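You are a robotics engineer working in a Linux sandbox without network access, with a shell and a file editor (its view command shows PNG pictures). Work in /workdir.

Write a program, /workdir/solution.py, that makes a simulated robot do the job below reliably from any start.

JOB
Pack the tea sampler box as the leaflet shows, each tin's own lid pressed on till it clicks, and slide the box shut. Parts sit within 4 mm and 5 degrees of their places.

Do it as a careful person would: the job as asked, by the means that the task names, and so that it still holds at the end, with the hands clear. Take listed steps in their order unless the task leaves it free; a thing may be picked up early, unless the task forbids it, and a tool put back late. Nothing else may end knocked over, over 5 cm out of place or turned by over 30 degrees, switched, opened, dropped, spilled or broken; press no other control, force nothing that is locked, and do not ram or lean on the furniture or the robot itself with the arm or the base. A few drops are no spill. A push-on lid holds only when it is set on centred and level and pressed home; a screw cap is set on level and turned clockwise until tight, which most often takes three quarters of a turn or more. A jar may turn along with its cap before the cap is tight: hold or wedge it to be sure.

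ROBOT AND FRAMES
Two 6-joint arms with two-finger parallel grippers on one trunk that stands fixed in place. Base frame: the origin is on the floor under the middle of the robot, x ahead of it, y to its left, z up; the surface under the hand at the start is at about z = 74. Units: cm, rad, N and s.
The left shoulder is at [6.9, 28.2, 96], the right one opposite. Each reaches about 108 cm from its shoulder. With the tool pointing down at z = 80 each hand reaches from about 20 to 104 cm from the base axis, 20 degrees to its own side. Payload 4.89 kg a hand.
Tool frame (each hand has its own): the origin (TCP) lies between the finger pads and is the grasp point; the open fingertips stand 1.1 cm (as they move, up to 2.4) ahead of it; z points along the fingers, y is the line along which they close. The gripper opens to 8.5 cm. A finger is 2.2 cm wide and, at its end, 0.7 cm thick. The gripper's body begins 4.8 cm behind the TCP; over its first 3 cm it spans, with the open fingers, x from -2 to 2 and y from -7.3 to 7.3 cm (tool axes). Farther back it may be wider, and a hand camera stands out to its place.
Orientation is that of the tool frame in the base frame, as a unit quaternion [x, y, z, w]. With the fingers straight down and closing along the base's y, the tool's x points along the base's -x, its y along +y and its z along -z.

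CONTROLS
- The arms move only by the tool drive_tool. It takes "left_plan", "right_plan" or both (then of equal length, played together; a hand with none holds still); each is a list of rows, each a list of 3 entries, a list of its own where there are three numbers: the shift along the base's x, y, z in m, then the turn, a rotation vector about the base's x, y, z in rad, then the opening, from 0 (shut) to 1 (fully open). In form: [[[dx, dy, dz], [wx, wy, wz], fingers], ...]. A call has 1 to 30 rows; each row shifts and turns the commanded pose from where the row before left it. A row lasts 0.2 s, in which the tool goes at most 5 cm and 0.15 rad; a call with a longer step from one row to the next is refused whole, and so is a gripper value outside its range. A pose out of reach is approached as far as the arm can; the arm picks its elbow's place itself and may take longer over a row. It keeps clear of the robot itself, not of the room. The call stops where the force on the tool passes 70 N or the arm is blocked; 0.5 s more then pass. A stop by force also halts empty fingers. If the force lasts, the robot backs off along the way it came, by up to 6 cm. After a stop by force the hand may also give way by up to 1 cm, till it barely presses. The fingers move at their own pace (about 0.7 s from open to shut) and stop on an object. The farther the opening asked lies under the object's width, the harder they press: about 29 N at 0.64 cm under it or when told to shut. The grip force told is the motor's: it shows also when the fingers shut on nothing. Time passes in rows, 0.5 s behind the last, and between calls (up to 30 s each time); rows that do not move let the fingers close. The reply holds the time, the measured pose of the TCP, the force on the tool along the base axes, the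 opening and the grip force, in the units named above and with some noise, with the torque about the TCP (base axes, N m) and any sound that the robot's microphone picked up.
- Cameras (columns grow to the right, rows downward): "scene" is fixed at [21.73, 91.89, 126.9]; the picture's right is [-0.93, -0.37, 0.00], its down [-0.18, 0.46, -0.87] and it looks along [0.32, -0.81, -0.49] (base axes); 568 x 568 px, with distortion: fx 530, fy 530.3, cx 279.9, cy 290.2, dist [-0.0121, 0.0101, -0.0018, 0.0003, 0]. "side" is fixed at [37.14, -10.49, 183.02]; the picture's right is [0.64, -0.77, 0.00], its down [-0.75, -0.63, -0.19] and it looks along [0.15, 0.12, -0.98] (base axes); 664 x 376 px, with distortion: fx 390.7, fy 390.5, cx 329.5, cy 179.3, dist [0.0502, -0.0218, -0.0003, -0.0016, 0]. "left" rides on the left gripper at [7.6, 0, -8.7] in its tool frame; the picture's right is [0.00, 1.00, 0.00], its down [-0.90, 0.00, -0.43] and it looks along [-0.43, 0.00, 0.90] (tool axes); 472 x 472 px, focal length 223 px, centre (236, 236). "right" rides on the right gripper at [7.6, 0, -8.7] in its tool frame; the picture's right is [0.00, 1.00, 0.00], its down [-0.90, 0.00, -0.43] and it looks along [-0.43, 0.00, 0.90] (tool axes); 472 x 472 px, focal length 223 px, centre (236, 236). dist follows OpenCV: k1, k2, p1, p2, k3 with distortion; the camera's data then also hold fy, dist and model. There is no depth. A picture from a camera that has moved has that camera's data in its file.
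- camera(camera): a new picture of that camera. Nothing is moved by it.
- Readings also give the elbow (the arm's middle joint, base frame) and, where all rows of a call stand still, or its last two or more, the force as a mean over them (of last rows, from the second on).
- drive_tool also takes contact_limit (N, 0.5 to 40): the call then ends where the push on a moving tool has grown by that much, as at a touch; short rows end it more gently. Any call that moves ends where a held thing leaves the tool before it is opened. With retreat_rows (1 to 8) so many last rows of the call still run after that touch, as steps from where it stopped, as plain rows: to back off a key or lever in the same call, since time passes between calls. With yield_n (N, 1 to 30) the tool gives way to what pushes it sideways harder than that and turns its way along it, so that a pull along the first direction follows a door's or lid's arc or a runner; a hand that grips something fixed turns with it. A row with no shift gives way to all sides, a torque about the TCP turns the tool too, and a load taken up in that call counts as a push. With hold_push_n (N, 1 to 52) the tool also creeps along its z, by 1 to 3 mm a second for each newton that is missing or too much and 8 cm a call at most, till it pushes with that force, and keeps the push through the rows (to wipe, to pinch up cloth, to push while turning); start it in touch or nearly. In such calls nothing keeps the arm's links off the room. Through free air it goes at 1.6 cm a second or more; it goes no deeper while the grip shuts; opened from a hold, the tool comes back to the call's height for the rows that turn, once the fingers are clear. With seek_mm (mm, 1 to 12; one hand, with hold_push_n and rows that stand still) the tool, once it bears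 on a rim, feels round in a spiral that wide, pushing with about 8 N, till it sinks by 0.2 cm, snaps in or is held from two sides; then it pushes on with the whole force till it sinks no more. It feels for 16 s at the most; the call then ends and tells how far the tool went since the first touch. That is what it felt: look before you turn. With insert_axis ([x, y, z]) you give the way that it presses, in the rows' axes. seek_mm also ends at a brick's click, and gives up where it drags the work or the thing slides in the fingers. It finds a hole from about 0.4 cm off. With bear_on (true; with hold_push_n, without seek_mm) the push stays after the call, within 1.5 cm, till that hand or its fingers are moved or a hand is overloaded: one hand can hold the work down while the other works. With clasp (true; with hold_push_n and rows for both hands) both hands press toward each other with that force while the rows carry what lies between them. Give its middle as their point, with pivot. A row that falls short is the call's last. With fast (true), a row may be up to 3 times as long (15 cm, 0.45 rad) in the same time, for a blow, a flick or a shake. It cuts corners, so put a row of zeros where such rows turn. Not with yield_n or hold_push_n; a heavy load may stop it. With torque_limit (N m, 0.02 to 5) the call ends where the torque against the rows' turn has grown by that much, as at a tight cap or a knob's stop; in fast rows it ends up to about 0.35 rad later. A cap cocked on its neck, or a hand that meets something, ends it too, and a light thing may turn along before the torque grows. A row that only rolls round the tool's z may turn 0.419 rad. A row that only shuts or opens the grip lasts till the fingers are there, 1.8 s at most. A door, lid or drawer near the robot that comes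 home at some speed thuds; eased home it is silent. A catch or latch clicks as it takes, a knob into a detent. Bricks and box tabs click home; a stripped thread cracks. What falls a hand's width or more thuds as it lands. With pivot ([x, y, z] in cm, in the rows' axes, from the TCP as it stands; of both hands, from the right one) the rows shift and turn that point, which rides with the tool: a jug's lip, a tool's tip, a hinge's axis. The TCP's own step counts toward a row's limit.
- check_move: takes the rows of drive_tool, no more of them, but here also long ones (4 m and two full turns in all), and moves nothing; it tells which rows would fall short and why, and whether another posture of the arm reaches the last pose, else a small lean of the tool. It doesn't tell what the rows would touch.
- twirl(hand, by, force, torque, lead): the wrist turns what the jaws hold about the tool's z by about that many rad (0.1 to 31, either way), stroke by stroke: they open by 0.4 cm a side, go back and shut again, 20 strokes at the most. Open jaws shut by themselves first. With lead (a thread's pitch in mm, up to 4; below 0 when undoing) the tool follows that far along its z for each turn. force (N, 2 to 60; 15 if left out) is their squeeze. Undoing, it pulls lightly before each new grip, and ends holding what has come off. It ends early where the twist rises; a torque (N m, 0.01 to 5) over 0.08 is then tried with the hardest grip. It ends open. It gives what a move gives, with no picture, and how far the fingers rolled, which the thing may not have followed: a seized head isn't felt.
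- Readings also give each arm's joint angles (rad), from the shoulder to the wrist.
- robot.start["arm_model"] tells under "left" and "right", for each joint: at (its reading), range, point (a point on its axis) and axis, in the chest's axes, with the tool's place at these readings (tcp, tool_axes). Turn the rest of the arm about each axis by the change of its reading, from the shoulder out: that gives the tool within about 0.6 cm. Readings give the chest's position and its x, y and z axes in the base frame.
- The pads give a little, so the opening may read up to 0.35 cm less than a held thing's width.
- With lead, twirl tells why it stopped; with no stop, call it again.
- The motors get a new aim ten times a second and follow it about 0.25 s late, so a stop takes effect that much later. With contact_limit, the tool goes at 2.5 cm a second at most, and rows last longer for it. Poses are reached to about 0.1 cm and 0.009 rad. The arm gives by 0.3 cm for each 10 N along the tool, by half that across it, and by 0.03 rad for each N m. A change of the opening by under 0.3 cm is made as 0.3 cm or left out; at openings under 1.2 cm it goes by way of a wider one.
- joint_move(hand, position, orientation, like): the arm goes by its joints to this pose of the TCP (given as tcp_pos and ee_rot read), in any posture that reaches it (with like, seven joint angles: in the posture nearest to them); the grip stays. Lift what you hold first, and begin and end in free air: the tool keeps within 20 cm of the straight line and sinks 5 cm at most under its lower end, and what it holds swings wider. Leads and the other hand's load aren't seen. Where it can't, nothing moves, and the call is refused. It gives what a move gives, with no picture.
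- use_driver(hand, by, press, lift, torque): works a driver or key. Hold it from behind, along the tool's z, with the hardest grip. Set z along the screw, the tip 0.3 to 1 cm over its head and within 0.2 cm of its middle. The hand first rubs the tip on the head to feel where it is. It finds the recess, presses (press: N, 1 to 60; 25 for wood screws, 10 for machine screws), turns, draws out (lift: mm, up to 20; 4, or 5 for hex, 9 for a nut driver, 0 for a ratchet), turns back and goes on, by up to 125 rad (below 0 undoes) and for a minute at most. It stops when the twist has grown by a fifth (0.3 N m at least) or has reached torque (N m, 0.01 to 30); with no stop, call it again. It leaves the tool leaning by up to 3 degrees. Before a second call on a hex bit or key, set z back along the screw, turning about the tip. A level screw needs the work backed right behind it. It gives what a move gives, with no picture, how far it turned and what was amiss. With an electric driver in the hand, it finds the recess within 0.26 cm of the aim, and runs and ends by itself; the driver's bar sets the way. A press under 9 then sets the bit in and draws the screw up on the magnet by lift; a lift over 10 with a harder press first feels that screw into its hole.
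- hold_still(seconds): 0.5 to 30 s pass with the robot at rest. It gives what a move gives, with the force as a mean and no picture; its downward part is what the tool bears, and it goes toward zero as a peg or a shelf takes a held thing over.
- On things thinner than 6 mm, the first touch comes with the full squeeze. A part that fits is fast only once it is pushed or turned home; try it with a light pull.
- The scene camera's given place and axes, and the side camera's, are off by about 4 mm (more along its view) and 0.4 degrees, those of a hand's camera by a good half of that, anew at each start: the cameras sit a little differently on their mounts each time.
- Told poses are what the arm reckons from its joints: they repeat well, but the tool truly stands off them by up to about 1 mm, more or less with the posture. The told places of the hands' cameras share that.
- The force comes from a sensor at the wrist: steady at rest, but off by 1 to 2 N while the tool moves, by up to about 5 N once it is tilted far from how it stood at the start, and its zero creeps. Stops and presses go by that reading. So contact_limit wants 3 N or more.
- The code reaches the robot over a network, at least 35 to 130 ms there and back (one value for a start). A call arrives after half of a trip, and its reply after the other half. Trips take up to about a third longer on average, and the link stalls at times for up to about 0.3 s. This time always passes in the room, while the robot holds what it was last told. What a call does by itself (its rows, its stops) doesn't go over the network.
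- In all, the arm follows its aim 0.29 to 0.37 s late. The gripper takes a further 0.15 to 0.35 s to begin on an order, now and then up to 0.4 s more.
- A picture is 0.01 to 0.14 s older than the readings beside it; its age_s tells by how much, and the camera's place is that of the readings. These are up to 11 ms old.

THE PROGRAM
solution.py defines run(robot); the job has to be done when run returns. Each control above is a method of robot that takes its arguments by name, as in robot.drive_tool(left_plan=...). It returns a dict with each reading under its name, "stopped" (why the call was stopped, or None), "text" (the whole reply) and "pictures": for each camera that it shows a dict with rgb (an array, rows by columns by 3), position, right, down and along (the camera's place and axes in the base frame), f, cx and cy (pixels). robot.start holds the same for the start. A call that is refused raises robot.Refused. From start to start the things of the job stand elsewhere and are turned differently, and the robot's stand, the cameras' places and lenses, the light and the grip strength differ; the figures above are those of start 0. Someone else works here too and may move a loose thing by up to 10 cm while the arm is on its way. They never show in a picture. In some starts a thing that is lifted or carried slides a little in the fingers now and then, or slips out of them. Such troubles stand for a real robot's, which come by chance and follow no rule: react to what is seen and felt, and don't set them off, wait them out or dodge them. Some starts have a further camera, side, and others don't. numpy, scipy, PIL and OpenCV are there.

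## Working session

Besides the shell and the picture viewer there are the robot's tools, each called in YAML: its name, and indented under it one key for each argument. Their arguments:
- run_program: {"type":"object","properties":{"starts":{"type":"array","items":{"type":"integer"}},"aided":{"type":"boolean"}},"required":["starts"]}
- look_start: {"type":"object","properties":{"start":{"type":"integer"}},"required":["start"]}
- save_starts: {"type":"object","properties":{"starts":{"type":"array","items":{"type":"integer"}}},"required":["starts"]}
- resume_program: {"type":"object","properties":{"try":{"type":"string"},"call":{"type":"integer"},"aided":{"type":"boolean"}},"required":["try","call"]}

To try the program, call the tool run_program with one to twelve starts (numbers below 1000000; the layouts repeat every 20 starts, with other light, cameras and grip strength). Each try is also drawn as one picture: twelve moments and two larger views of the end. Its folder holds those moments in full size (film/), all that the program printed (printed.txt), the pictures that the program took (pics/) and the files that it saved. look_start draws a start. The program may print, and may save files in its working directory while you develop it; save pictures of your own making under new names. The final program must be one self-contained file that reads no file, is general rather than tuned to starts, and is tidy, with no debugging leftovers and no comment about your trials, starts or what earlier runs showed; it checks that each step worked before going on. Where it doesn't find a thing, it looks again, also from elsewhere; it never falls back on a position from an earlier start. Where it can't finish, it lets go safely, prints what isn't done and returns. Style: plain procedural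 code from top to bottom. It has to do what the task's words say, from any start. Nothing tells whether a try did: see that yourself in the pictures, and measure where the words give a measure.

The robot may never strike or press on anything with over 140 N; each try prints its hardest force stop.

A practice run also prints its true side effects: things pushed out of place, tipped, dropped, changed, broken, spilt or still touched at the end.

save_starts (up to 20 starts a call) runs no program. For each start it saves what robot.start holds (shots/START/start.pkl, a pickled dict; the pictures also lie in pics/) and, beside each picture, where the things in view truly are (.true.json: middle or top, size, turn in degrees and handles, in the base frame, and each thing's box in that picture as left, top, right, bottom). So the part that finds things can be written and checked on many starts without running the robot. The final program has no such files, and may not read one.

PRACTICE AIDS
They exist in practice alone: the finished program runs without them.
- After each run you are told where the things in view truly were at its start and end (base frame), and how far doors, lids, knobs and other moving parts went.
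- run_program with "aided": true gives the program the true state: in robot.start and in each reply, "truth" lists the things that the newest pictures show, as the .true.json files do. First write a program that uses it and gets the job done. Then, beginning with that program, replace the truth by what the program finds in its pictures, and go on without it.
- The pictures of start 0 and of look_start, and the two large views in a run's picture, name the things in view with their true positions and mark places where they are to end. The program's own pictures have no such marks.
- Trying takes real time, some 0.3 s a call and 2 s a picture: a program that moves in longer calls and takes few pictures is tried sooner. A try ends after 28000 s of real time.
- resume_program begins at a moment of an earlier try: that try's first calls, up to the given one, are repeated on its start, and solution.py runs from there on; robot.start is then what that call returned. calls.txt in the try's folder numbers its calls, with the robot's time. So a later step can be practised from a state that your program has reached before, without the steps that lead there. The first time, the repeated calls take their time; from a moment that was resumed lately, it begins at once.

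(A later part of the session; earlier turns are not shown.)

```bash
cd /workdir && cat src/f_grip.py
```

```text
# ---------------------------------------------------------------- picking up

def strain(hand, tool):
    """Grows as the wrist and the arm come near to their limits and as the tool leans."""
    angle, spare = posture(hand, tool)
    return max(0.0, abs(angle) - 145) / 10 + abs(angle) / 2000 + max(0.0, 10 - spare) / 4 + tilt_of(tool @ DOWN) / 100


def tried_before(job, hand, tool):
    """Grows with each grasp that this hand has missed at that place, the more the more alike it was."""
    steps = [twist(missed, tool) for missed in job.misses[hand]]
    return sum(0.5 + (np.linalg.norm(step[3:]) < 0.4) for step in steps if np.linalg.norm(step[:3]) < 3.0)


def ease_of(job, hand, name, tool, width, clearance):
    """How easily the hand takes a part of this width at this pose, and the opening to come with. None if it can't."""
    others, own = things(job, name), [(job.loose[name], PARTS[name].seen)]
    shut = apply(tool, hand_shape(width).edges[:, :3])
    if (tilt_of(tool @ DOWN) > 50 or not within_reach(hand, tool) or shut[:, 2].min() < job.table[hand] + 0.03
            or gap(shut, others, 0.1) < clearance):
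        return None
    choices, trouble = [], strain(hand, tool) + tried_before(job, hand, tool)
    for wide in (width + 1.5, width + 1.0, width + 0.5):
        points = apply(tool, hand_shape(wide).edges[:, :3])
        room, play_room = gap(points - 0.3 * tool[:3, 2], others, 1.5), gap(points, own, 1.0)
        if play_room > 0.1 and room > clearance:
            choices.append((min(room, play_room) + 0.3 * room - trouble, wide))
        if room > play_room > 0.5:
            break
    return max(choices, default=None)


def best_seat(job, hand, name, hold):
    """The seat that is easiest to reach with this hold, and what it costs."""
    def cost(seat):
        tool = job.box @ seat @ hold
        room = leaflet_gap(job, apply(tool, hand_shape(FULL_OPENING).edges[::3, :3]))
        reached = within_reach(hand, tool) and within_reach(hand, raised(tool, CLEAR_HEIGHT))
        return strain(hand, tool) + max(0.0, 1.5 - room) + 100 * (not reached)

    seat = min(PARTS[name].seats, key=cost)
    return seat, cost(seat) + 2.0 * (hold[2, 3] - PARTS[name].holds[0][2, 3])


def choose_hold(job, name, clearance):
    """The easiest way to take a part so that it can be put in: the hand, the part's spin, the hold and the opening."""
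    part, choices = PARTS[name], []
    place = job.box @ frame(30.0) if part.kind == "lid" else job.loose[name]
    for hand, hold in product(HANDS, part.holds):
        cost = best_seat(job, hand, name, hold)[1] + hand_cost(job, hand, place)
        for spin in part.spins if cost < 100 else ():
            tool = job.loose[name] @ frame(yaw=spin) @ hold
            ease = ease_of(job, hand, name, tool, part.width, clearance)
            if ease and tried_before(job, hand, tool) < 2.0:
                choices.append((ease[0] - cost, hand, frame(yaw=spin), hold, ease[1]))
    return max(choices, key=itemgetter(0))[1:] if choices else None


def spot(job, hand, name, level):
    """Measures a part that stands at this level, close to where it was seen last."""
    view, part, pose = take(job, hand), PARTS[name], job.loose[name]
    pose = frame(*pose[:2, 3], job.table[hand] + level, yaw_of(pose))
    offsets = [frame(x, y) for x, y in ((0.4, 0), (-0.4, 0), (0, 0.4), (0, -0.4))] + [frame(yaw=180)] * (part.kind == "long")
    pose, support = fit_widely(job, [view], part.seen, pose, [0.5, 0.5, 0, 0, 0, 0.05 * (name not in COLOURS)], offsets,
                               [(job.box, FILLED_BOX)])
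    if support < 0.6:
        raise Trouble(f"the {name} is not where it was")
    turned = abs(wrap(yaw_of(pose) - yaw_of(job.loose[name]))) > 90
    job.loose[name] = pose
    return turned


def grasp(job, hand, name, hold, width):
    """Closes the fingers on a part, coming in along them. The pads centre it and turn it flat against themselves."""
    goal = job.loose[name] @ hold
    job.misses[hand].append(goal)
    if not feel(job, hand, backed(goal, 2.0), limit=6.0, step=0.5):
        settle(job, hand, backed(goal, 2.0), 0.08)
        feel(job, hand, goal, limit=5.0)
    x, _, z, _, pitch, _ = twist(tool_pose(job, hand), goal)
    if np.hypot(x, z) < 0.3:
        wide, found = job.fingers[hand], set_fingers(job, hand, width - 0.8)
        if abs(found - width + 0.05) < 0.3 and found > 0.4 * width:
            del job.loose[name], job.misses[hand][-1]
            job.grips[hand] = SimpleNamespace(name=name, hand=hand, width=found, pose=nudge([x, 0, z, 0, pitch, 0]) @ inverse(hold))
            return job.grips[hand]
        set_fingers(job, hand, wide)
    play(job, hand, route(job, hand, [backed(goal, 5.0)], 1.5))
    raise Trouble(f"the fingers missed the {name}")


def fetch(job, name):
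    """Takes a part. Returns the grip if it can be put in from that, else None."""
    for clearance in CLEARANCES:
        if choice := choose_hold(job, name, clearance):
            return fetch_upright(job, name, *choice)
        ways = {hand: pinches for hand in HANDS if (pinches := pinches_on(job, hand, name, clearance))}
        ease = max((pinches[0][0] for pinches in ways.values()), default=-9.0)
        may_drag = job.nudged.count(name) < 3 and not over_box(job, job.loose[name], PARTS[name].middle)
        if ease < 0 and clearance == CLEARANCES[0] and may_drag and (plan := plan_drag(job, name, ease + 0.5)):
            return drag(job, name, *plan)
        if ways:
            return fetch_askew(job, name, ways)
    raise Trouble(f"the fingers cannot get at the {name}")


def plan_drag(job, name, least):
    """How to drag a part to where it can be taken with more than this ease: the hand, the tool's pose and the shift."""
    pose, others, hand_points = job.loose[name], things(job, name), hand_shape(0.0).edges[:, :3]
    hand, points = "left" if pose[1, 3] > 0 else "right", apply(pose, PARTS[name].whole.edges[:, :3])
    x, y, _ = points[points[:, 2] > points[:, 2].max() - 0.5].mean(0)
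    tools = [tool_at(x, y, points[:, 2].max() + tip_length(0), yaw) @ frame(aside)
             for aside, yaw in product((0.0, 0.7), range(0, 360, 30))]
    points, plans = points + (0, 0, 0.25), []
    for direction in circle(1, 0, 12)[:, :3]:
        rooms = [gap(points + distance * direction, others) for distance in np.arange(0, 5, 0.25)]
        free = 0.25 * np.argmax(np.r_[rooms, -9] < min(rooms[0], 0.0) - 0.05) - 0.25
        for shift in (frame(*(share * free * direction)) for share in (0.5, 0.9) if free > 0.4):
            job.loose[name] = shift @ pose
            for ease, *_ in pinches_on(job, hand, name, CLEARANCES[0])[:1]:
                for tool in tools:
                    room = min(gap(apply(end, hand_points), others, 0.8) for end in (tool, shift @ tool))
                    if ease > least and room > 0.1 and within_reach(hand, tool):
                        plans.append((ease + room - strain(hand, tool) - apart(tool, frame(x, y)) / 4, hand, tool, shift))
    job.loose[name] = pose
    return max(plans, key=itemgetter(0))[1:] if plans else None


def drag(job, name, hand, tool, shift):
    """Presses on a part with the shut fingers and drags it along."""
    job.fingers[take_on(job, hand, tool)] = 0.0
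    job.nudged.append(name)
    travel(job, hand, backed(tool, 6.0))
    if 0 < feel(job, hand, backed(tool, -2.0)) < 3.0:
        play(job, hand, [backed(job.aim[hand], -0.3)])
        feel(job, hand, shift @ job.aim[hand], limit=15.0, step=0.25)
        job.loose[name] = shift @ job.loose[name]
    play(job, hand, route(job, hand, [backed(job.aim[hand], 6.0)], 1.5))
    job.lost.add(name)


def fetch_upright(job, name, hand, spin, hold, wide):
    part, pose = PARTS[name], job.loose[name]
    take_on(job, hand, pose)
    job.loose[name], job.fingers[hand], level = pose @ spin, wide, FLOOR * (name in DIVIDERS)
    travel(job, hand, backed(job.loose[name] @ hold, 6.0))
    if tilt_of(pose) < 4 and abs(pose[2, 3] - job.table[hand] - level) < 0.3 and not over_box(job, pose):
        if spot(job, hand, name, level):
            return fetch(job, name)
    grip = grasp(job, hand, name, hold, part.width)
    if name in DIVIDERS:
        feel(job, hand, backed(job.aim[hand], 1.6), limit=10.0)
    return grip


def pinches_on(job, hand, name, clearance):
    """All ways to take a part as it lies, the easiest first, as their ease, the hold, the width and the opening."""
    pose, found = job.loose[name], []
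    for (point, axis, width), sign in product(PARTS[name].pinches, (1, -1)):
        across = sign * pose[:3, :3] @ axis
        if abs(across[2]) < 0.75:
            down, upright = unit(across[2] * across - (0, 0, 1)), frame(*apply(pose, point))
            upright[:3, :3] = np.c_[np.cross(across, down), across, down]
            for swing, depth in product((0, -20, 20, -40, 40), (0.14, 0.4, 0.9)):
                tool = backed(upright @ frame(pitch=swing), tip_length(width) - depth)
                ease = ease_of(job, hand, name, tool, width, clearance)
                if ease:
                    found.append((ease[0] + depth, inverse(pose) @ tool, width, ease[1]))
    return sorted(found, key=lambda pinch: -pinch[0])


def free_spot(job, name, hands, xs=range(42, 90, 2)):
    """A place on the table with room around it, in easy reach of these hands."""
    others = [(pose, boxed(thing)) for pose, thing in things(job, name)]
    spots = np.array([(x, y, job.box[2, 3] + 1) for x in xs for y in range(-44, 45, 2)])
    spare = np.array([min(posture(hand, tool_at(x, y, z + 15))[1] for hand in hands) for x, y, z in spots])
    room = np.minimum(gaps(spots, others, 11.0), inland(job, spots) + 4)
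    return spots[np.argmax(room - np.maximum(0.0, 14 - spare) / 2 - 0.02 * np.abs(spots[:, 1]))]


def meeting_poses(giver, name, pinch, hold, point):
    """Where a part may be passed on above a point: both tools lean alike, each from its own side, their cameras high."""
    across = SIDE[giver] * unit(hold[:3, 2] - pinch[:3, 2])
    up = 0.1 * (pinch[:3, 0] + hold[:3, 0]) - pinch[:3, 2] - hold[:3, 2]
    up, turn = unit(up - (up @ across) * across), np.eye(4)
    turn[:3, :3] = np.cross(across, up), across, up
    lean = max(tilt_of(turn @ tool @ DOWN) for tool in (pinch, hold))
    height = point[2] + CLEAR_HEIGHT + 2 + max(0.0, lean - 50) / 3
    return [frame(*point[:2], height, yaw) @ turn @ frame(*-PARTS[name].middle) for yaw in range(-45, 46, 15)]


def plan_handover(job, giver, name, pinches):
    """The best pinch from which the other hand can take over, with that hand's hold, its spin and the meeting pose."""
    part, taker, point, plans = PARTS[name], OTHER[giver], free_spot(job, name, HANDS, (54, 56)), []
    taking = hand_shape(part.width + 1.8)
    holds = [(hold, best_seat(job, taker, name, hold)[1]) for hold in part.holds if hold[2, 3] == part.holds[0][2, 3]]
    for pinch, (hold, cost), spin in product(pinches[:80], holds, part.spins):
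        ease, first, width, _ = pinch
        second, giving = frame(yaw=spin) @ hold, hand_shape(width + 1.0)
        if first[:3, 2] @ second[:3, 2] < 0.6:
            room = min(gap(apply(second, taking.edges[::2, :3]), [(first, giving)], 1.5),
                       gap(apply(first, giving.edges[::2, :3]), [(second, taking)], 1.5))
            for meeting in meeting_poses(giver, name, first, second, point) if room > 0.3 else ():
                tools = {giver: meeting @ first, taker: meeting @ second}
                if all(map(within_reach, tools, tools.values())):
                    strains = sum(map(strain, tools, tools.values()))
                    plans.append((ease + room - cost - strains, tools, pinch, hold, frame(yaw=spin), meeting))
    for hand in HANDS:
        park(job, hand)
    for _, tools, *plan in sorted(plans, key=itemgetter(0), reverse=True)[:200:4]:
        if all(can_come_in(job, hand, tool) for hand, tool in tools.items()):
            return plan
    return None


def fetch_askew(job, name, ways):
    """Takes a part as it lies. If it is turned over, it is passed to the other hand the right way round, and that
    hand's grip is returned; else it is set down where it can be taken better."""
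    pose = job.loose[name]
    giver = take_on(job, max(ways, key=lambda hand: ways[hand][0][0] - hand_cost(job, hand, pose)), pose)
    taker, plan = OTHER[giver], tilt_of(pose) > 10 and plan_handover(job, giver, name, ways[giver])
    _, first, width, job.fingers[giver] = plan[0] if plan else ways[giver][0]
    travel(job, giver, backed(pose @ first, 8.0))
    given = grasp(job, giver, name, first, width)
    feel(job, giver, backed(job.aim[giver], 1.5), limit=10.0)
    if not plan:
        free_hands(job)
        return None
    _, hold, spin, meeting = plan
    travel(job, giver, meeting @ inverse(given.pose))
    job.loose[name] = tool_pose(job, giver) @ given.pose @ spin
    job.fingers[taker] = PARTS[name].width + (1.0 if name == "scoop" else 1.8)
    travel(job, taker, backed(job.loose[name] @ hold, 8.0))
    grip = grasp(job, taker, name, hold, PARTS[name].width)
    job.grips[giver] = None
    let_go(job, giver, 1.0)
    move(job, giver, backed(job.aim[giver], 6.0))
    take_on(job, taker, meeting)
    return grip


def carry_aside(job, hand):
    """Brings what the hand holds to just above a free place on the table, turned so that it is easy to take again."""
    grip, tool = job.grips[hand], job.aim[hand]
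    if tilt_of(tool @ DOWN) > 52:
        tool = tool_at(*tool[:3, 3], heading(tool))
    middle = apply(tool @ grip.pose, PARTS[grip.name].middle)
    place = frame(*free_spot(job, grip.name, [hand])[:2], job.table[hand] - apply(tool, bulk(job, hand))[:, 2].min())

    def cost(goal):
        job.loose[grip.name] = goal @ grip.pose
        room = gap(apply(goal @ grip.pose, PARTS[grip.name].whole.edges[:, :3]), things(job, grip.name), 1.5)
        return strain(hand, goal) + (choose_hold(job, grip.name, CLEARANCES[0]) is None) - 2 * room

    goal = min((place @ frame(yaw=yaw) @ frame(*-middle[:2]) @ tool for yaw in range(0, 360, 30)), key=cost)
    del job.loose[grip.name]
    travel(job, take_on(job, hand, place), raised(goal, 2.0))


def free_hands(job):
    """Sets down what the hands hold."""
    for hand in HANDS:
        if job.grips[hand]:
            attempt(job, carry_aside, hand)
        if job.grips[hand]:
            feel(job, hand, raised(job.aim[hand], job.table[hand] - apply(job.aim[hand], bulk(job, hand))[:, 2].min()))
            let_go(job, hand, 1.0)
```

```bash
cd /workdir && cat src/g_steps.py
```

```text
# ---------------------------------------------------------------- putting in

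def tool_for(job, grip, x=0.0, y=0.0, height=0.0, yaw=0.0):
    """The tool's pose with the held part above its seat, shifted along the box's axes and turned."""
    return job.box @ frame(x, y, height) @ grip.seat @ frame(yaw=yaw) @ inverse(grip.pose)


def measure_grip(job, grip, view):
    """Notes how the part has slid between the pads, if it has. The fingers hide most of the scoop."""
    thing, believed = PARTS[grip.name].seen, view.tool @ grip.pose
    slides = [inverse(grip.pose) @ frame(x, 0, z, pitch=pitch) @ grip.pose
              for x, z, pitch in product((0, -0.5, 0.5), (0, 0.5), (0, -7, 7))]
    pose, support = fit(job, [view], thing, believed, [0.3, 0.1, 0.3, 0.01, 0.04, 0.002], (5, 3, 1.5))
    if support < 0.8 and grip.name != "scoop":
        slid, better = fit_widely(job, [view], thing, believed, [0.3, 0.1, 0.3, 0.01, 0.06, 0.002], slides)
        if better < 0.45:
            raise Trouble(f"the {grip.name} is not held as it should be")
        pose = slid if better > support + 0.22 else pose
    x, _, z, _, pitch, _ = twist(believed, pose)
    if abs(x) < 0.3 and abs(z) < 0.33 and abs(pitch) < (0.033 if grip.name in DIVIDERS else 0.4 / thing.blocks.max()):
        pose = fit(job, [view], thing, believed, [0.2, 0, 0, 0, 0, 0], (4, 2.5, 1.5))[0]
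    grip.pose = inverse(view.tool) @ pose


def check_kind(job, grip, view):
    """Makes sure by its colour that the held tin or cap is the one meant."""
    seen = tint(job, [view], view.tool @ grip.pose, TIN_HEIGHT - 0.5 if grip.name.endswith("tin") else CAP_HEIGHT)
    misses = {name: mismatch(name, *seen) for name in (grip.name, *job.loose) if name[-3:] == grip.name[-3:]}
    if seen[1] == 1.0 and misses[grip.name] > min(misses.values()) + 0.5:
        raise Trouble(f"what the hand holds is not the {grip.name}")


def present(job, grip):
    """Carries the held part to above its seat and measures it and the box there. Returns whether the box was there."""
    grip.seat = best_seat(job, grip.hand, grip.name, inverse(grip.pose))[0]
    travel(job, grip.hand, tool_for(job, grip, height=CLEAR_HEIGHT - grip.seat[2, 3]))
    rest(job, grip.hand)
    view = take(job, grip.hand)
    measure_grip(job, grip, view)
    if grip.name in COLOURS:
        check_kind(job, grip, view)
    return refind_box(job, [view], [(view.tool @ grip.pose, PARTS[grip.name].seen)])


def lower(job, grip, aims, height, slack, limit=5.0):
    """Lowers the part to this height above its seat; where it catches, it tries the next of the aims."""
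    hand = grip.hand
    for x, y in aims:
        level = tool_pose(job, hand)[2, 3] - tool_for(job, grip)[2, 3]
        if (x, y) != aims[0]:
            feel(job, hand, tool_for(job, grip, x, y, level + 0.25), step=0.2)
        if feel(job, hand, tool_for(job, grip, x, y, height), limit=limit, step=0.3) <= slack:
            return True
        play(job, hand, [raised(job.aim[hand], 0.25)])
    return False


def spiral(step, x=0.0, y=0.0):
    return [(x, y)] + [(x + a, y + b) for a, b, _ in circle(step, 0, 8)[[0, 4, 2, 6, 1, 5, 3, 7], :3]]


def insert_long_divider(job, grip):
    """Its end passes the box's end wall at a distance, then goes down between the ribs."""
    hand = grip.hand
    settle(job, hand, tool_for(job, grip, 0.25, 0, 6.0), 0.08)
    if feel(job, hand, tool_for(job, grip, 0.25, 0, 3.4)):
        return False
    settle(job, hand, tool_for(job, grip, 0, 0, 3.3))
    return lower(job, grip, spiral(0.1), -0.3, 1.2, 6.0)


def insert_short_divider(job, grip):
    """It passes between the box's rims askew, then turns square and goes down into its slots. If it wedges between the
    walls on the way, it is taken to hang tilted in the fingers, first one way, then the other."""
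    hand = grip.hand
    settle(job, hand, tool_for(job, grip, 0, 0, 6.0, 18), 0.08)
    if feel(job, hand, tool_for(job, grip, 0, 0, 4.0, 18)) or feel(job, hand, tool_for(job, grip, 0, 0, 4.0), limit=6.0):
        return False
    settle(job, hand, tool_for(job, grip, 0, 0, 3.9))
    for pitch in (3.0, -6.0, 3.0):
        short = feel(job, hand, tool_for(job, grip, height=2.0), limit=6.0, step=0.3)
        if not short:
            break
        grip.pose = grip.pose @ frame(z=DIVIDER_HEIGHT / 2, pitch=pitch) @ frame(z=-DIVIDER_HEIGHT / 2)
        feel(job, hand, tool_for(job, grip, height=2.0 + short), limit=10.0)
    return lower(job, grip, spiral(0.1), -0.3, 1.2, 6.0) or lower(job, grip, [(0, 0)], -0.3, 1.2, 20.0)


def lowest(job, grip):
    """How near to its seat a tin or cap can be held before the fingertips meet the dividers."""
    tips = apply(tool_for(job, grip), (0, 0, tip_length(grip.width)))[2] - job.box[2, 3]
    return max(0.05, FLOOR + DIVIDER_HEIGHT + 0.15 - tips)


def insert_tin(job, grip):
    settle(job, grip.hand, tool_for(job, grip, height=RIM - FLOOR + 0.5), 0.08)
    return lower(job, grip, spiral(0.2), lowest(job, grip), 0.8, 4.0)


def insert_cap(job, grip):
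    """It passes the box's rim above the middle of its cell, then goes over the neck of its tin. If a finger keeps
    landing on the next tin's cap, it is enough that this one has just begun to go over the neck."""
    hand, height = grip.hand, max(0.4, lowest(job, grip))
    x, y = np.clip((job.packed[grip.name[:-3] + "tin"] - grip.seat)[:2, 3], -0.25, 0.25)
    settle(job, hand, tool_for(job, grip, x / 2, y / 2, RIM - CAP_SEAT + 0.4), 0.06)
    for aims, slack in ((spiral(0.17, x, y), 0.15), ([(x, y)], 0.79 - height)):
        if feel(job, hand, tool_for(job, grip, x / 2, y / 2, 1.3), tool_for(job, grip, x, y, 1.15), step=0.3):
            return False
        if lower(job, grip, aims, height, slack, 4.0):
            return True
    return False


def insert_scoop(job, grip):
    """It goes down leaning a little away from the divider, which leaves the finger on that side room to open."""
    grip.seat = grip.seat @ frame(z=0.11, roll=-5.0)
    settle(job, grip.hand, tool_for(job, grip, 0.03, 0.08, 6.0), 0.06)
    return lower(job, grip, [(0.03, 0.08), (0.15, 0.08), (-0.1, 0.08), (0.1, 0.25), (0.1, -0.1)], 0.03, 0.8, 4.0)


def awkwardness(job, hand, tool):
    return strain(hand, tool) - leaflet_gap(job, apply(tool, bulk(job, hand)))


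def easier_tool(job, hand, tools):
    return min(tools, key=lambda tool: awkwardness(job, hand, tool))


def look_over(job, hand, name):
    """Measures the part that was just put in, from two sides, and the open tins."""
    part, yaw, is_lid = PARTS[name], heading(job.aim[hand]), name == "sliding lid"
    point = np.r_[apply(job.loose[name], part.middle)[:2], job.table[hand] + 4.5]
    tools = [viewpoint(point, 23 if is_lid else 19, yaw + turn, 18) for turn in (0, 80, -80)]
    views = [look(job, hand, tool) for tool in (tools[0], easier_tool(job, hand, tools[1:]))]
    refind_box(job, views, [(job.loose[name], part.seen)])
    seat = min(part.seats, key=lambda seat: abs(twist(job.box @ seat, job.loose[name])[5]))
    covers, along = [(job.box, FILLED_BOX)], 0.3 * (name not in DIVIDERS)
    spread = [along, 0.3, 0.1, 0.01, 0.01, 0.03 * (name not in COLOURS)]
    offsets = [frame(along), frame(-along), frame(y=0.4), frame(y=-0.4), frame(z=0.5)]
    offsets += [frame(x) for x in np.arange(0.8, 4, 0.5) if is_lid]
    pose, support = fit_widely(job, views, SHUT_SLIDER if is_lid else part.seen, job.box @ seat, spread, offsets, covers)
    if support < (0.72 if is_lid else 0.55):
        raise Trouble(f"the {name} is not seen in its place")
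    job.loose[name] = pose
    for tin in job.packed:
        if tin.endswith("tin") and tin[:-3] + "cap" not in (name, *job.packed):
            pose, support = fit(job, views, TIN, job.box @ job.packed[tin], [0.3, 0.3, 0, 0, 0, 0], covers=covers)
            if support > 0.85 and sum(len(edges_in_sight(job, view, TIN, pose, covers)) for view in views) > 50:
                job.packed[tin] = inverse(job.box) @ pose


def in_place(job, name, leniency):
    part = PARTS[name]
    offsets = [inverse(job.box @ seat) @ job.loose[name] for seat in part.seats]
    errors = [(np.hypot(*(apply(offset, part.middle) - part.middle)[:2]), offset[2, 3], tilt_of(offset), yaw_of(offset))
              for offset in offsets]
    return (np.abs(errors) <= leniency * np.array(TOLERANCES[part.kind])).all(1).any()


def press_cap(job, name):
    """Presses a cap with the shut fingers until it clicks, or lies so low that it must have clicked already."""
    hand = job.worker
    home = tool_at(*job.loose[name][:2, 3], job.table[hand] + CAP_SEAT + CAP_HEIGHT + tip_length(0), heading(job.aim[hand]))
    set_fingers(job, hand, 0.0)
    travel(job, hand, raised(home, 1.6))
    high = feel(job, hand, raised(home, -0.5), step=0.25) - 0.5
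    job.clicked = False
    for limit in (35.0, 40.0) if -0.3 < high < 0.65 else ():
        feel(job, hand, raised(home, -1.8), limit=limit, step=0.2)
        if job.clicked:
            break
        play(job, hand, [raised(home, 0.4), raised(home, 0.8)])
        high = feel(job, hand, raised(home, -0.5), step=0.15) - 0.5
    play(job, hand, route(job, hand, [raised(home, 5.0)], 1.5))
    if not job.clicked and not -0.3 < high < 0.07:
        raise Trouble(f"the {name} does not click on")


def scoop_needs_sliding(job, name):
    """Whether the scoop lies upright in its compartment, where the fingers can't take it, but not quite in its place."""
    offset = inverse(job.box @ PARTS[name].seats[0]) @ job.loose[name]
    x, y, z = offset[:3, 3]
    upright = abs(x) < 1.3 and abs(y) < 1.5 and z < 0.3 and tilt_of(offset) < 6 and abs(yaw_of(offset)) < 20
    return name == "scoop" and upright and (np.hypot(x, y) > 0.2 or abs(yaw_of(offset)) > 2.5) and job.nudged.count(name) < 3


def slide_scoop(job, name):
    """Spreads the fingertips inside its bowl and slides it home. The hand leans away from the box's end wall."""
    hand, seat = job.worker, job.box @ PARTS[name].seats[0]
    holds = [frame(2.55, 0, 1.45, roll=6.0) @ tool_at(0, 0, tip_length(0), yaw) for yaw in (0, 180)]
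    hold = min(holds, key=lambda hold: awkwardness(job, hand, seat @ hold))
    start = frame(*job.loose[name][:2, 3], seat[2, 3], yaw_of(job.loose[name])) @ hold
    job.fingers[hand] = 0.0
    job.nudged.append(name)
    travel(job, hand, backed(start, 5.0))
    settle(job, hand, backed(start, 1.2))
    if feel(job, hand, start, step=0.2) < 0.15:
        set_fingers(job, hand, 1.0)
        feel(job, hand, seat @ hold, limit=8.0, step=0.1)
        set_fingers(job, hand, 0.0)
        job.loose[name] = seat
    play(job, hand, route(job, hand, [backed(job.aim[hand], 5.0)], 1.5))
    look_over(job, hand, name)


# ---------------------------------------------------------------- a tin that has fallen into a cell

def lift_lying_tin(job, name, wall):
    """The tin lies with an end towards a wall, whose frame faces inwards. It is pushed up that wall at its other end,
    so that it falls back far enough for a finger; then it is taken by its ends and laid on the table."""
    hand = hand_for(job, job.loose[name])
    turn = min((tool_at(0, 0, 0, yaw) for yaw in (90, -90)), key=lambda turn: awkwardness(job, hand, job.box @ wall @ turn))

    def tool(x, z):
        return job.box @ wall @ frame(x, 0, z + tip_length(job.fingers[hand])) @ turn

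    job.fingers[hand] = 0.0
    job.nudged.append(name)
    travel(job, hand, tool(6.2, 8.0))
    feel(job, hand, tool(6.2, 4.6))
    feel(job, hand, tool(4.4, 4.6), tool(4.2, 5.1), tool(4.0, 6.1), limit=10.0, step=0.15)
    move(job, hand, tool(5.8, 6.1), tool(5.8, 9.0), step=0.5)
    follow_box(job, hand)
    job.fingers[hand] = 4.4
    travel(job, hand, tool(3.8, 8.0))
    feel(job, hand, tool(3.8, 5.4), tool(3.4, 5.4), limit=8.0, step=0.2)
    short, job.loose[name] = feel(job, hand, tool(3.45, 4.3), limit=6.0, step=0.2), job.box @ wall @ frame(1.35, 0, 2.9, pitch=90)
    job.lost.add(name)
    if short < 0.45 and abs(set_fingers(job, hand, TIN_HEIGHT - 0.8) - TIN_HEIGHT) < 0.3:
        play(job, hand, [frame(*(job.box @ wall)[:3, 0] * -0.15) @ job.aim[hand]])
        job.grips[hand] = SimpleNamespace(name=name, hand=hand, width=opening(job, hand), pose=inverse(job.aim[hand]) @ job.loose.pop(name))
    feel(job, hand, raised(job.aim[hand], 5.0), limit=10.0)
    free_hands(job)


def wall_at_lying_tin(job, name):
    """If a tin lies in a cell with an end towards a wall of the box: a frame on that wall, facing inwards."""
    pose = inverse(job.box) @ job.loose[name]
    x, y, z = apply(pose, (0, 0, TIN_HEIGHT / 2))
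    if PARTS[name].kind == "tin" and -10.9 < x < SHORT_SEATS[-1] and abs(y) < 5.6 and z < 3.4 and job.nudged.count(name) < 6:
        if abs(pose[1, 2]) > 0.8:
            return frame(x, 5.6 * np.sign(y), 0, -90 * np.sign(y))
        if abs(pose[0, 2]) > 0.8 and x < SHORT_SEATS[0]:
            return frame(-10.9, y)
    return None


# ---------------------------------------------------------------- the sliding lid

def lid_at(box, nose, height=0.0, dip=0.0):
    """The lid's pose with its nose so far along the box and above the ledge, dipping by so many degrees."""
    return box @ frame(nose, 0, LEDGE + height, pitch=-dip) @ frame(LID_HALF)


def along_box(job, distance, pose):
    return frame(*(distance * job.box[:3, 0])) @ pose


def back_box(job, helper):
    """Sets the fingers against the box's closed end."""
    job.fingers[helper] = 3.0
    stop = easier_tool(job, helper, [job.box @ tool_at(-BOX_END - 1.15, 0, 5.0, yaw) for yaw in (0, 180)])
    travel(job, helper, raised(along_box(job, -1.2, stop), 2.0))
    feel(job, helper, along_box(job, -1.2, stop), stop, limit=3.0)


def leave_box(job, helper):
    move(job, helper, along_box(job, -1.2, job.aim[helper]), step=1.0)
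    park(job, helper)


def push_home(job, hand, name, home):
    """Pushes the lid till it stops. Home is the tool's pose with the lid shut."""
    short = feel(job, hand, along_box(job, -0.9, home), limit=10.0) - 0.9
    job.loose[name] = job.box @ frame(LID_SEAT + short, 0, LEDGE)
    job.box = job.box @ frame(min(short, 0.0))
    play(job, hand, [along_box(job, 0.6, job.aim[hand])])


def insert_lid(job, grip):
    """One hand slides the lid in, nose first; the other watches how it lies and then backs the box."""
    hand, helper = grip.hand, OTHER[grip.hand]

    def tool(*place):
        return lid_at(job.box, *place) @ inverse(grip.pose)

    travel(job, hand, tool(BOX_END + 1.0, CLEAR_HEIGHT - LEDGE))
    job.fingers[helper], mouth = FULL_OPENING, apply(job.box, (BOX_END, 0, RIM))
    sides = [viewpoint(mouth, 19, yaw_of(job.box) + turn, 25) for turn in (65, -65)]
    views = [look(job, helper, pose) for pose in (easier_tool(job, helper, sides), viewpoint(mouth, 19, yaw_of(job.box), 25))]
    held = tool_pose(job, hand) @ grip.pose
    droops = [frame(11, pitch=pitch, roll=roll) @ frame(-11) for pitch in (0, -2, -4) for roll in (0, -5, 5)]
    lid, support = fit_widely(job, views, SLIDER, held, [0.15, 0.3, 0.3, 0.03, 0.03, 0.01], droops)
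    if support < 0.55:
        raise Trouble("the sliding lid is not held as it should be")
    if not refind_box(job, views, [(lid, SLIDER)]):
        follow_box(job, helper)
        park(job, helper)
        return False
    grip.pose = inverse(tool_pose(job, hand)) @ lid

    back_box(job, helper)
    settle(job, hand, tool(BOX_END + 0.6, 0.5, 1.0))
    entered = not (feel(job, hand, tool(11.25, 0.5, 1.0), tool(11.25, -0.1, 1.0), tool(9.5, -0.1, 1.0), limit=8.0, step=0.25)
                   or feel(job, hand, tool(7.0, 0.05), tool(-3.0, 0.05), limit=10.0, step=0.5))
    if entered:
        job.grips[hand] = None
        slack = (set_fingers(job, hand, grip.width + 1.2) - grip.width) / 2
        push_home(job, hand, grip.name, tool(LID_SEAT - LID_HALF - slack, 0.05))
    else:
        level = tool_pose(job, hand)[2, 3] - tool(0.0)[2, 3]
        play(job, hand, route(job, hand, [tool(BOX_END + 1.0, level)], 0.5))
    leave_box(job, helper)
    return entered


def lid_in_grooves(job, name):
    """Whether the lid is so far in that lifting it would lift the box."""
    pose = inverse(job.box) @ job.loose[name]
    x, y, z = apply(pose, (-LID_HALF, 0, 0))
    lined_up = abs(y) < 0.7 and abs(z - LEDGE) < 0.7 and tilt_of(pose) < 8 and abs(yaw_of(pose)) < 5
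    return name == "sliding lid" and lined_up and abs(x) < BOX_END + 0.5


def push_lid(job, name):
    """Pushes it the rest of its way with the shut fingers."""
    hand, (x, _, z) = hand_for(job, job.box @ frame(30.0)), apply(inverse(job.box) @ job.loose[name], (LID_HALF, 0, 0))
    home = easier_tool(job, hand, [job.box @ tool_at(BOX_END + 1.3, 0, LEDGE + 0.5 + tip_length(0), yaw) for yaw in (90, -90)])
    start = along_box(job, x - BOX_END + 1.5, raised(home, min(z - LEDGE, 0.0)))
    job.fingers[hand] = 0.0
    travel(job, hand, raised(start, 5.0))
    back_box(job, OTHER[hand])
    feel(job, hand, start, along_box(job, 1.4, home), limit=10.0)
    push_home(job, hand, name, home)
    leave_box(job, OTHER[hand])
    look_over(job, hand, name)


def turn_for_lid(job):
    """By how much the box has to be turned for a hand to bring the lid to it past the leaflet."""
    def lid_room(turn):
        lid = lid_at(job.box @ frame(yaw=turn), BOX_END + 1.0)
        tools = [lid @ hold for hand, hold in product(HANDS, PARTS["sliding lid"].holds) if within_reach(hand, lid @ hold)]
        rooms = [leaflet_gap(job, apply(tool, hand_shape(2.0).edges[:, :3])) for tool in tools if tool[0, 3] > WORK_AREA[0] + 4]
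        return min(max(rooms, default=0.0), leaflet_gap(job, apply(lid, SLIDER.edges[:, :3])))

    def swing_room(turn):
        others = [(pose, thing) for pose, thing in things(job) if pose is not job.box and not over_box(job, pose)]
        walls = rectangle(-BOX_END, BOX_END, 6.4, 0.2)[:, :3]
        return gap(np.vstack([apply(job.box @ frame(yaw=part), walls) for part in np.linspace(0, turn, 12)]), others)

    if lid_room(0) > 0.6:
        return 0
    turns = [turn for turn in range(-130, 131, 5) if lid_room(turn) > 2.5]
    return min(turns, key=lambda turn: abs(turn) + 100 * max(0.0, 0.7 - swing_room(turn)), default=0)


def make_room_for_lid(job):
    """Where the lid could not get in, drags the box round its middle by the wall at its open end."""
    for _ in range(4):
        turn = turn_for_lid(job)
        if not turn:
            return
        hand, parts = hand_for(job, job.box @ frame(yaw=turn / 2) @ frame(30.0)), np.linspace(0, turn, abs(turn) // 2 + 2)
        hold = min((tool_at(BOX_END - 0.4, 0, 3.4 + tip_length(0.8), yaw) for yaw in (90, -90)),
                   key=lambda hold: max(strain(hand, job.box @ frame(yaw=part) @ hold) for part in parts))
        job.fingers[hand] = 2.0
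        travel(job, hand, raised(job.box @ hold, 3.0))
        if feel(job, hand, job.box @ hold) < 0.5 and set_fingers(job, hand, 0.0) > 0.4:
            play(job, hand, [job.box @ frame(yaw=part) @ hold for part in parts], contact_limit=25.0)
            job.box = job.box @ frame(yaw=wrap(heading(job.aim[hand]) - heading(job.box @ hold)))
        let_go(job, hand, 1.2)
        follow_box(job, hand)
```

```bash
cd /workdir; cat dev/trace.py; cat dev/offs.py; cat dev/ed.py
```

```text
# ================= development tracing (not part of the final program)
import pickle, sys, time, base64, zlib, traceback
np.set_printoptions(precision=2, suppress=True, linewidth=200)
DEV = SimpleNamespace(calls=0, job=None, fits=[], drops={}, log=[], finds=[], armed=None, truth=None, tries=8, go_on=False, most=1400)
def say(*a): DEV.log.append(' '.join(map(str, a)))
class Counting:
    def __init__(s, r): s.r = r; s.start = r.start; s.Refused = r.Refused
    def __getattr__(s, k):
        f = getattr(s.r, k)
        def g(**kw):
            j = DEV.job
            if k == 'check_move':
                DEV.calls += 1; out = f(**kw); say('  check', list(kw)[0], out['text'][-120:].replace('\n', ' ')); return out
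            DEV.calls += 1
            if DEV.calls > DEV.most: raise KeyboardInterrupt('too many calls')
            h = 'left' if 'left_plan' in kw or kw.get('hand') == 'left' else 'right'
            cut = None
            if k == 'drive_tool' and DEV.armed and j.grips[h] and 'contact_limit' not in kw and len(kw[h + '_plan']) > 5:
                rows = kw[h + '_plan']; cut = max(1, min(len(rows) - 1, int(DEV.armed * len(rows)) - 2)); DEV.armed = None
                j.fingers[h] = j.grips[h].width + 0.7
                rows = (rows + [[[0, 0, 0], [0, 0, 0], 0]] * 3)[:min(30, cut + 4)]
                kw[h + '_plan'] = rows[:cut] + [[a, b, j.fingers[h] / FULL_OPENING] for a, b, _ in rows[cut:]]
            out = f(**kw)
            if k == 'camera': DEV.truth = out.get('truth')
            if cut: out['stopped'] = 'TEST DROP: the held thing left the tool'
            if k != 'camera':
                lim = kw.get('contact_limit')
                if getattr(DEV, 'joints', False) or 'short' in out['text'] or 'reach' in out['text']: say(f"  #{DEV.calls} {h[0]} JOINTS {np.degrees(out[h + '_joint angles']).round()} tcp {np.array(out[h + '_tcp_pos'])} z {Rotation.from_quat(out[h + '_ee_rot']).as_matrix()[:, 2]} x {Rotation.from_quat(out[h + '_ee_rot']).as_matrix()[:, 0]}", ' '.join(l for l in out['text'].split('\n') if 'short' in l or 'reach' in l)[:250])
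                if lim or out['stopped'] or out.get('heard'):
                    p = np.array(out[h + '_tcp_pos']); q = apply(inverse(j.box), p) if j and j.box is not None else p
                    say(f"  #{DEV.calls} {h[0]} lim {lim} box{q} F{np.array(out[h + '_ft_force'])} w{out[h + '_gripper_width']} {(out['stopped'] or '').replace('the force on the tool changed by as much as was asked', 'TOUCH').replace('stopped in ', '').split('; the commanded')[0][:200]} {out.get('heard') or ''}")
            return out
        return g
_begin = begin
def begin(robot):
    if hasattr(DEV, 'chance'):
        rng = np.random.default_rng(int(np.asarray(robot.start['pictures']['left']['rgb']).sum()))
        DEV.drops = {n: [float(rng.uniform(*DEV.span))] for n in ORDER if rng.uniform() < DEV.chance.get(PARTS[n].kind, 0)}
    DEV.job = _begin(Counting(robot)); return DEV.job
_take = take
def take(job, hand):
    v = _take(job, hand); v.call = DEV.calls; v.truth = DEV.truth
    if v.truth: true_places(v.truth)
    return v
DEV.told = {}
def true_places(truth):
    b = next((t for t in truth if t['name'] == 'sampler box'), None)
    if b is None: return
    B = inverse(frame(*b['centre'][:2], 74, b['yaw'])); out = []
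    for t in truth:
        p = apply(B, t['centre']); n = t['name']
        if n == 'sampler box' or abs(p[0]) > 12 or abs(p[1]) > 7 or p[2] > 6.5: continue
        if n[:-4] in CELLS: g = CELLS[n[:-4]]
        elif n == 'long divider': g = (LONG_SEAT, 0)
        elif n == 'short divider': g = (min(SHORT_SEATS, key=lambda s: abs(s - p[0])), 0); n += str(g[0])
        elif n == 'caddy scoop': g = (9.2, 0)
        elif n == 'sliding lid': g = (.2, 0)
        else: continue
        d = np.r_[p[:2] - g, p[2]]
        if n not in DEV.told or np.abs(DEV.told[n] - d).max() > 0.12:
            DEV.told[n] = d; out.append(f"{n} ({d[0]:.2f} {d[1]:.2f} z{d[2]:.1f} t{t['tilt']}" + (f" y{wrap(t['yaw'] - b['yaw']):.0f})" if n[:-4] not in CELLS else ")"))
        DEV.last = getattr(DEV, 'last', {}); DEV.last[n] = (d, t['tilt'])
    if out: say(f"  #{DEV.calls} TRUE", '; '.join(out))
def _name(th):
    return next((k for k, v in globals().items() if v is th), 'other')
def _logged(fn):
    def g(job, views, thing, pose, *a, **k):
        p, s = fn(job, views, thing, pose, *a, **k); who = sys._getframe(1).f_code.co_name
        if who not in ('fit_widely', 'best_fit', 'weigh', '<listcomp>') and not (who == 'look_over' and fn is _fit):
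            d = twist(pose, p); d[3:] *= 57.3
            for v in views: DEV.fits.append((v.call, v.hand, _name(thing), pose, p, s, v.width, job.mount[v.hand], job.told_mount[v.hand]))
            say(f"  #{views[-1].call} {who} {_name(thing)} {s:.2f} {d}")
        return p, s
    return g
_fit = fit; fit = _logged(fit); fit_widely = _logged(fit_widely)
def _state(job): return {k: v for k, v in vars(job).items() if k not in ('robot', 'now')}
def _traced(name):
    f = globals()[name]
    def g(job, *a, **k):
        words = [x for x in a if isinstance(x, (str, int, float))]
        if name in STEPS_SAVED:
            pickle.dump(_state(job), open(f'state_{DEV.calls}.pkl', 'wb')); say(f"#{DEV.calls} t={job.now['clock']:.0f} {name} {words}")
        if name == 'find_askew':
            pickle.dump((_state(job), [SimpleNamespace(**{**vars(v), 'rgb': np.uint8(np.round(v.rgb))}) for v in a[0]], a[1], a[2]), open(f'find_{DEV.calls}.pkl', 'wb'))
        if name == 'put_in' and DEV.drops.get(a[0].name): DEV.armed = DEV.drops[a[0].name].pop(0)
        t = time.time()
        try: out = f(job, *a, **k)
        except (TypeError, ValueError, KeyError, AttributeError, IndexError, NameError) as e:
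            if not hasattr(e, 'told'): print(traceback.format_exc()[-400:]); e.told = 1
            raise
        except Trouble as e:
            if name == 'pack' and DEV.go_on: print('SKIPPED', a[0], e); job.loose.pop(a[0], 0); job.packed[a[0]] = PARTS[a[0]].seats[0]; return
            if not hasattr(e, 'told'): say(f"  #{DEV.calls} TROUBLE in {name}: {e}"); e.told = 1
            raise
        if name == 'find_askew': say(f"  #{DEV.calls} found {time.time() - t:.0f}s", None if out[1] is None else f"{out[0]:.2f} base{apply(out[1], PARTS[a[1]].middle)} box{apply(inverse(job.box) @ out[1], PARTS[a[1]].middle)} tilt {tilt_of(out[1]):.0f} yaw {yaw_of(out[1]):.0f}")
        if name == 'plan_drag': say(f"  drag {time.time() - t:.0f}s", out and f"{out[0]} at box{apply(inverse(job.box), out[1][:3, 3])} by box{job.box[:3, :3].T @ out[2][:3, 3]}")
        if name == 'pinches_on' and out and sys._getframe(1).f_code.co_name != 'plan_drag': say(f"  pinches {len(out)} {time.time() - t:.0f}s", out and f"best {out[0][0]:.2f} w{out[0][2]}")
        if name == 'plan_handover': say(f"  handover {time.time() - t:.0f}s", out and f"ease {out[0][0]:.2f} w{out[0][2]} pinch at {out[0][1][:3, 3]} z {out[0][1][:3, 2]} meet {out[3][:3, 3]}")
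        if name == 'set_fingers' and job.fingers[a[0]] < out - 0.15: say(f"  #{DEV.calls} {a[0][0]} fingers {a[1]:.2f} -> {out} grip {job.now[a[0] + '_grip_force']}")
        if name == 'set_fingers' and job.fingers[a[0]] > out + 0.15: say(f"  spread {a[1]} -> {out} grip {job.now[a[0] + '_grip_force']}")
        if name == 'set_fingers' and np.linalg.norm(job.now[a[0] + '_ft_force']) > 3: say(f"  #{DEV.calls} {a[0][0]} opened {a[1]:.2f} -> {out} F{np.array(job.now[a[0] + '_ft_force'])}")
        if name == 'survey': say('  box', job.box[:3, 3], round(yaw_of(job.box), 1), 'lost', job.lost)
        if name == 'tint' and sys._getframe(1).f_code.co_name == 'check_kind': n = job.grips[a[0][0].hand].name; say('  kind', n, {k[:4]: round(float(mismatch(k, *out)), 2) for k in COLOURS if k[-3:] == n[-3:]}, round(float(out[1]), 2))
        if name == 'turn_for_lid' and out: say('  turn', out)
        return out
    globals()[name] = g
STEPS_SAVED = ['lift_lying_tin', 'survey', 'pack', 'relocate', 'make_room_for_lid', 'fetch_askew', 'insert_lid']
for _k in STEPS_SAVED + ['set_fingers', 'find_askew', 'put_in', 'fetch', 'press_cap', 'pinches_on', 'plan_handover', 'plan_drag', 'turn_for_lid', 'free_hands', 'tint']: _traced(_k)
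INSERTS['lid'] = insert_lid
_run = run
def run(robot):
    try:
        (resumed if 'resumed' in globals() else _run)(robot)
    except BaseException:
        e = traceback.format_exc(); print(e[-40:] if 'too many calls' in e else e[-330:])
    pickle.dump(_state(DEV.job), open(f'state_{DEV.calls}.pkl', 'wb')); pickle.dump(DEV.fits, open('fits.pkl', 'wb')); open('log.txt', 'w').write('\n'.join(DEV.log) + '\n')
    print('calls', DEV.calls, 'clock', DEV.job.now['clock'])
    if hasattr(DEV, 'last'): print('off:', ' '.join(f"{n[:3]}{n[-3:]} {np.hypot(*d[:2]):.2f}" for n, (d, t) in DEV.last.items() if np.hypot(*d[:2]) > 0.25 or t > 2))
def restore(robot, blob, calls):
    job = SimpleNamespace(robot=Counting(robot), now=robot.start, **pickle.loads(zlib.decompress(base64.b64decode(blob))))
    job.nudged = getattr(job, 'nudged', [])
    DEV.job = job; DEV.calls = calls; return job
import glob,re,sys,numpy as np,collections
D=collections.defaultdict(list)
for f in sorted(glob.glob('runs/*/log.txt')):
    n=int(f.split('/')[1][:3])
    if n<int(sys.argv[1]): continue
    s=open(f).read()
    if 'insert_lid' not in s or '#0 ' not in s: continue
    last={}
    for l in s.split('\n'):
        if ' TRUE ' in l:
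            for m in re.finditer(r'([a-z][a-z0-9 .\-]+?) \((-?[0-9.]+) (-?[0-9.]+) z([0-9.]+) t([0-9.]+)( y-?[0-9]+)?\)',l.split(' TRUE ')[1]):
                last[m.group(1).strip()]=(float(m.group(2)),float(m.group(3)),float(m.group(4)),float(m.group(6)[2:]) if m.group(6) else 0,f.split('/')[1])
    for k,v in last.items(): D[k].append(v)
for k,v in D.items():
    a=np.array([x[:4] for x in v]); r=np.hypot(a[:,0],a[:,1]); ok=r<1
    w=np.argsort(-r*ok)[:3]
    print(f"{k:18s} n{ok.sum()} mean {a[ok,:2].mean(0).round(2)} sd {a[ok,:2].std(0).round(2)} yawsd {a[ok,3].std():.1f} worst", [(v[i][4],v[i][0],v[i][1]) for i in w])
import glob,sys
def sub(old,new,count=1):
    hits=[f for f in sorted(glob.glob('/workdir/src/*.py')) if old in open(f).read()]
    n=sum(open(f).read().count(old) for f in hits)
    if n==0 or (count and n!=count): print('!!! MATCHES',n,repr(old[:70])); return
    for f in hits: s=open(f).read(); open(f,'w').write(s.replace(old,new))
def func(name,new):
    import re
    for f in sorted(glob.glob('/workdir/src/*.py')):
        s=open(f).read(); m=re.search(r'^def '+name+r'\(.*?(?=^\S|\Z)',s,re.S|re.M)
        if m:
            m=re.search(r'^def '+name+r'\(.*?\n(?=\n\n|\Z)',s,re.S|re.M)
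            open(f,'w').write(s[:m.start()]+(new.strip('\n')+'\n' if new else '')+s[m.end()+(0 if new else 2):]); return
    print('!!! NO FUNC',name)
```

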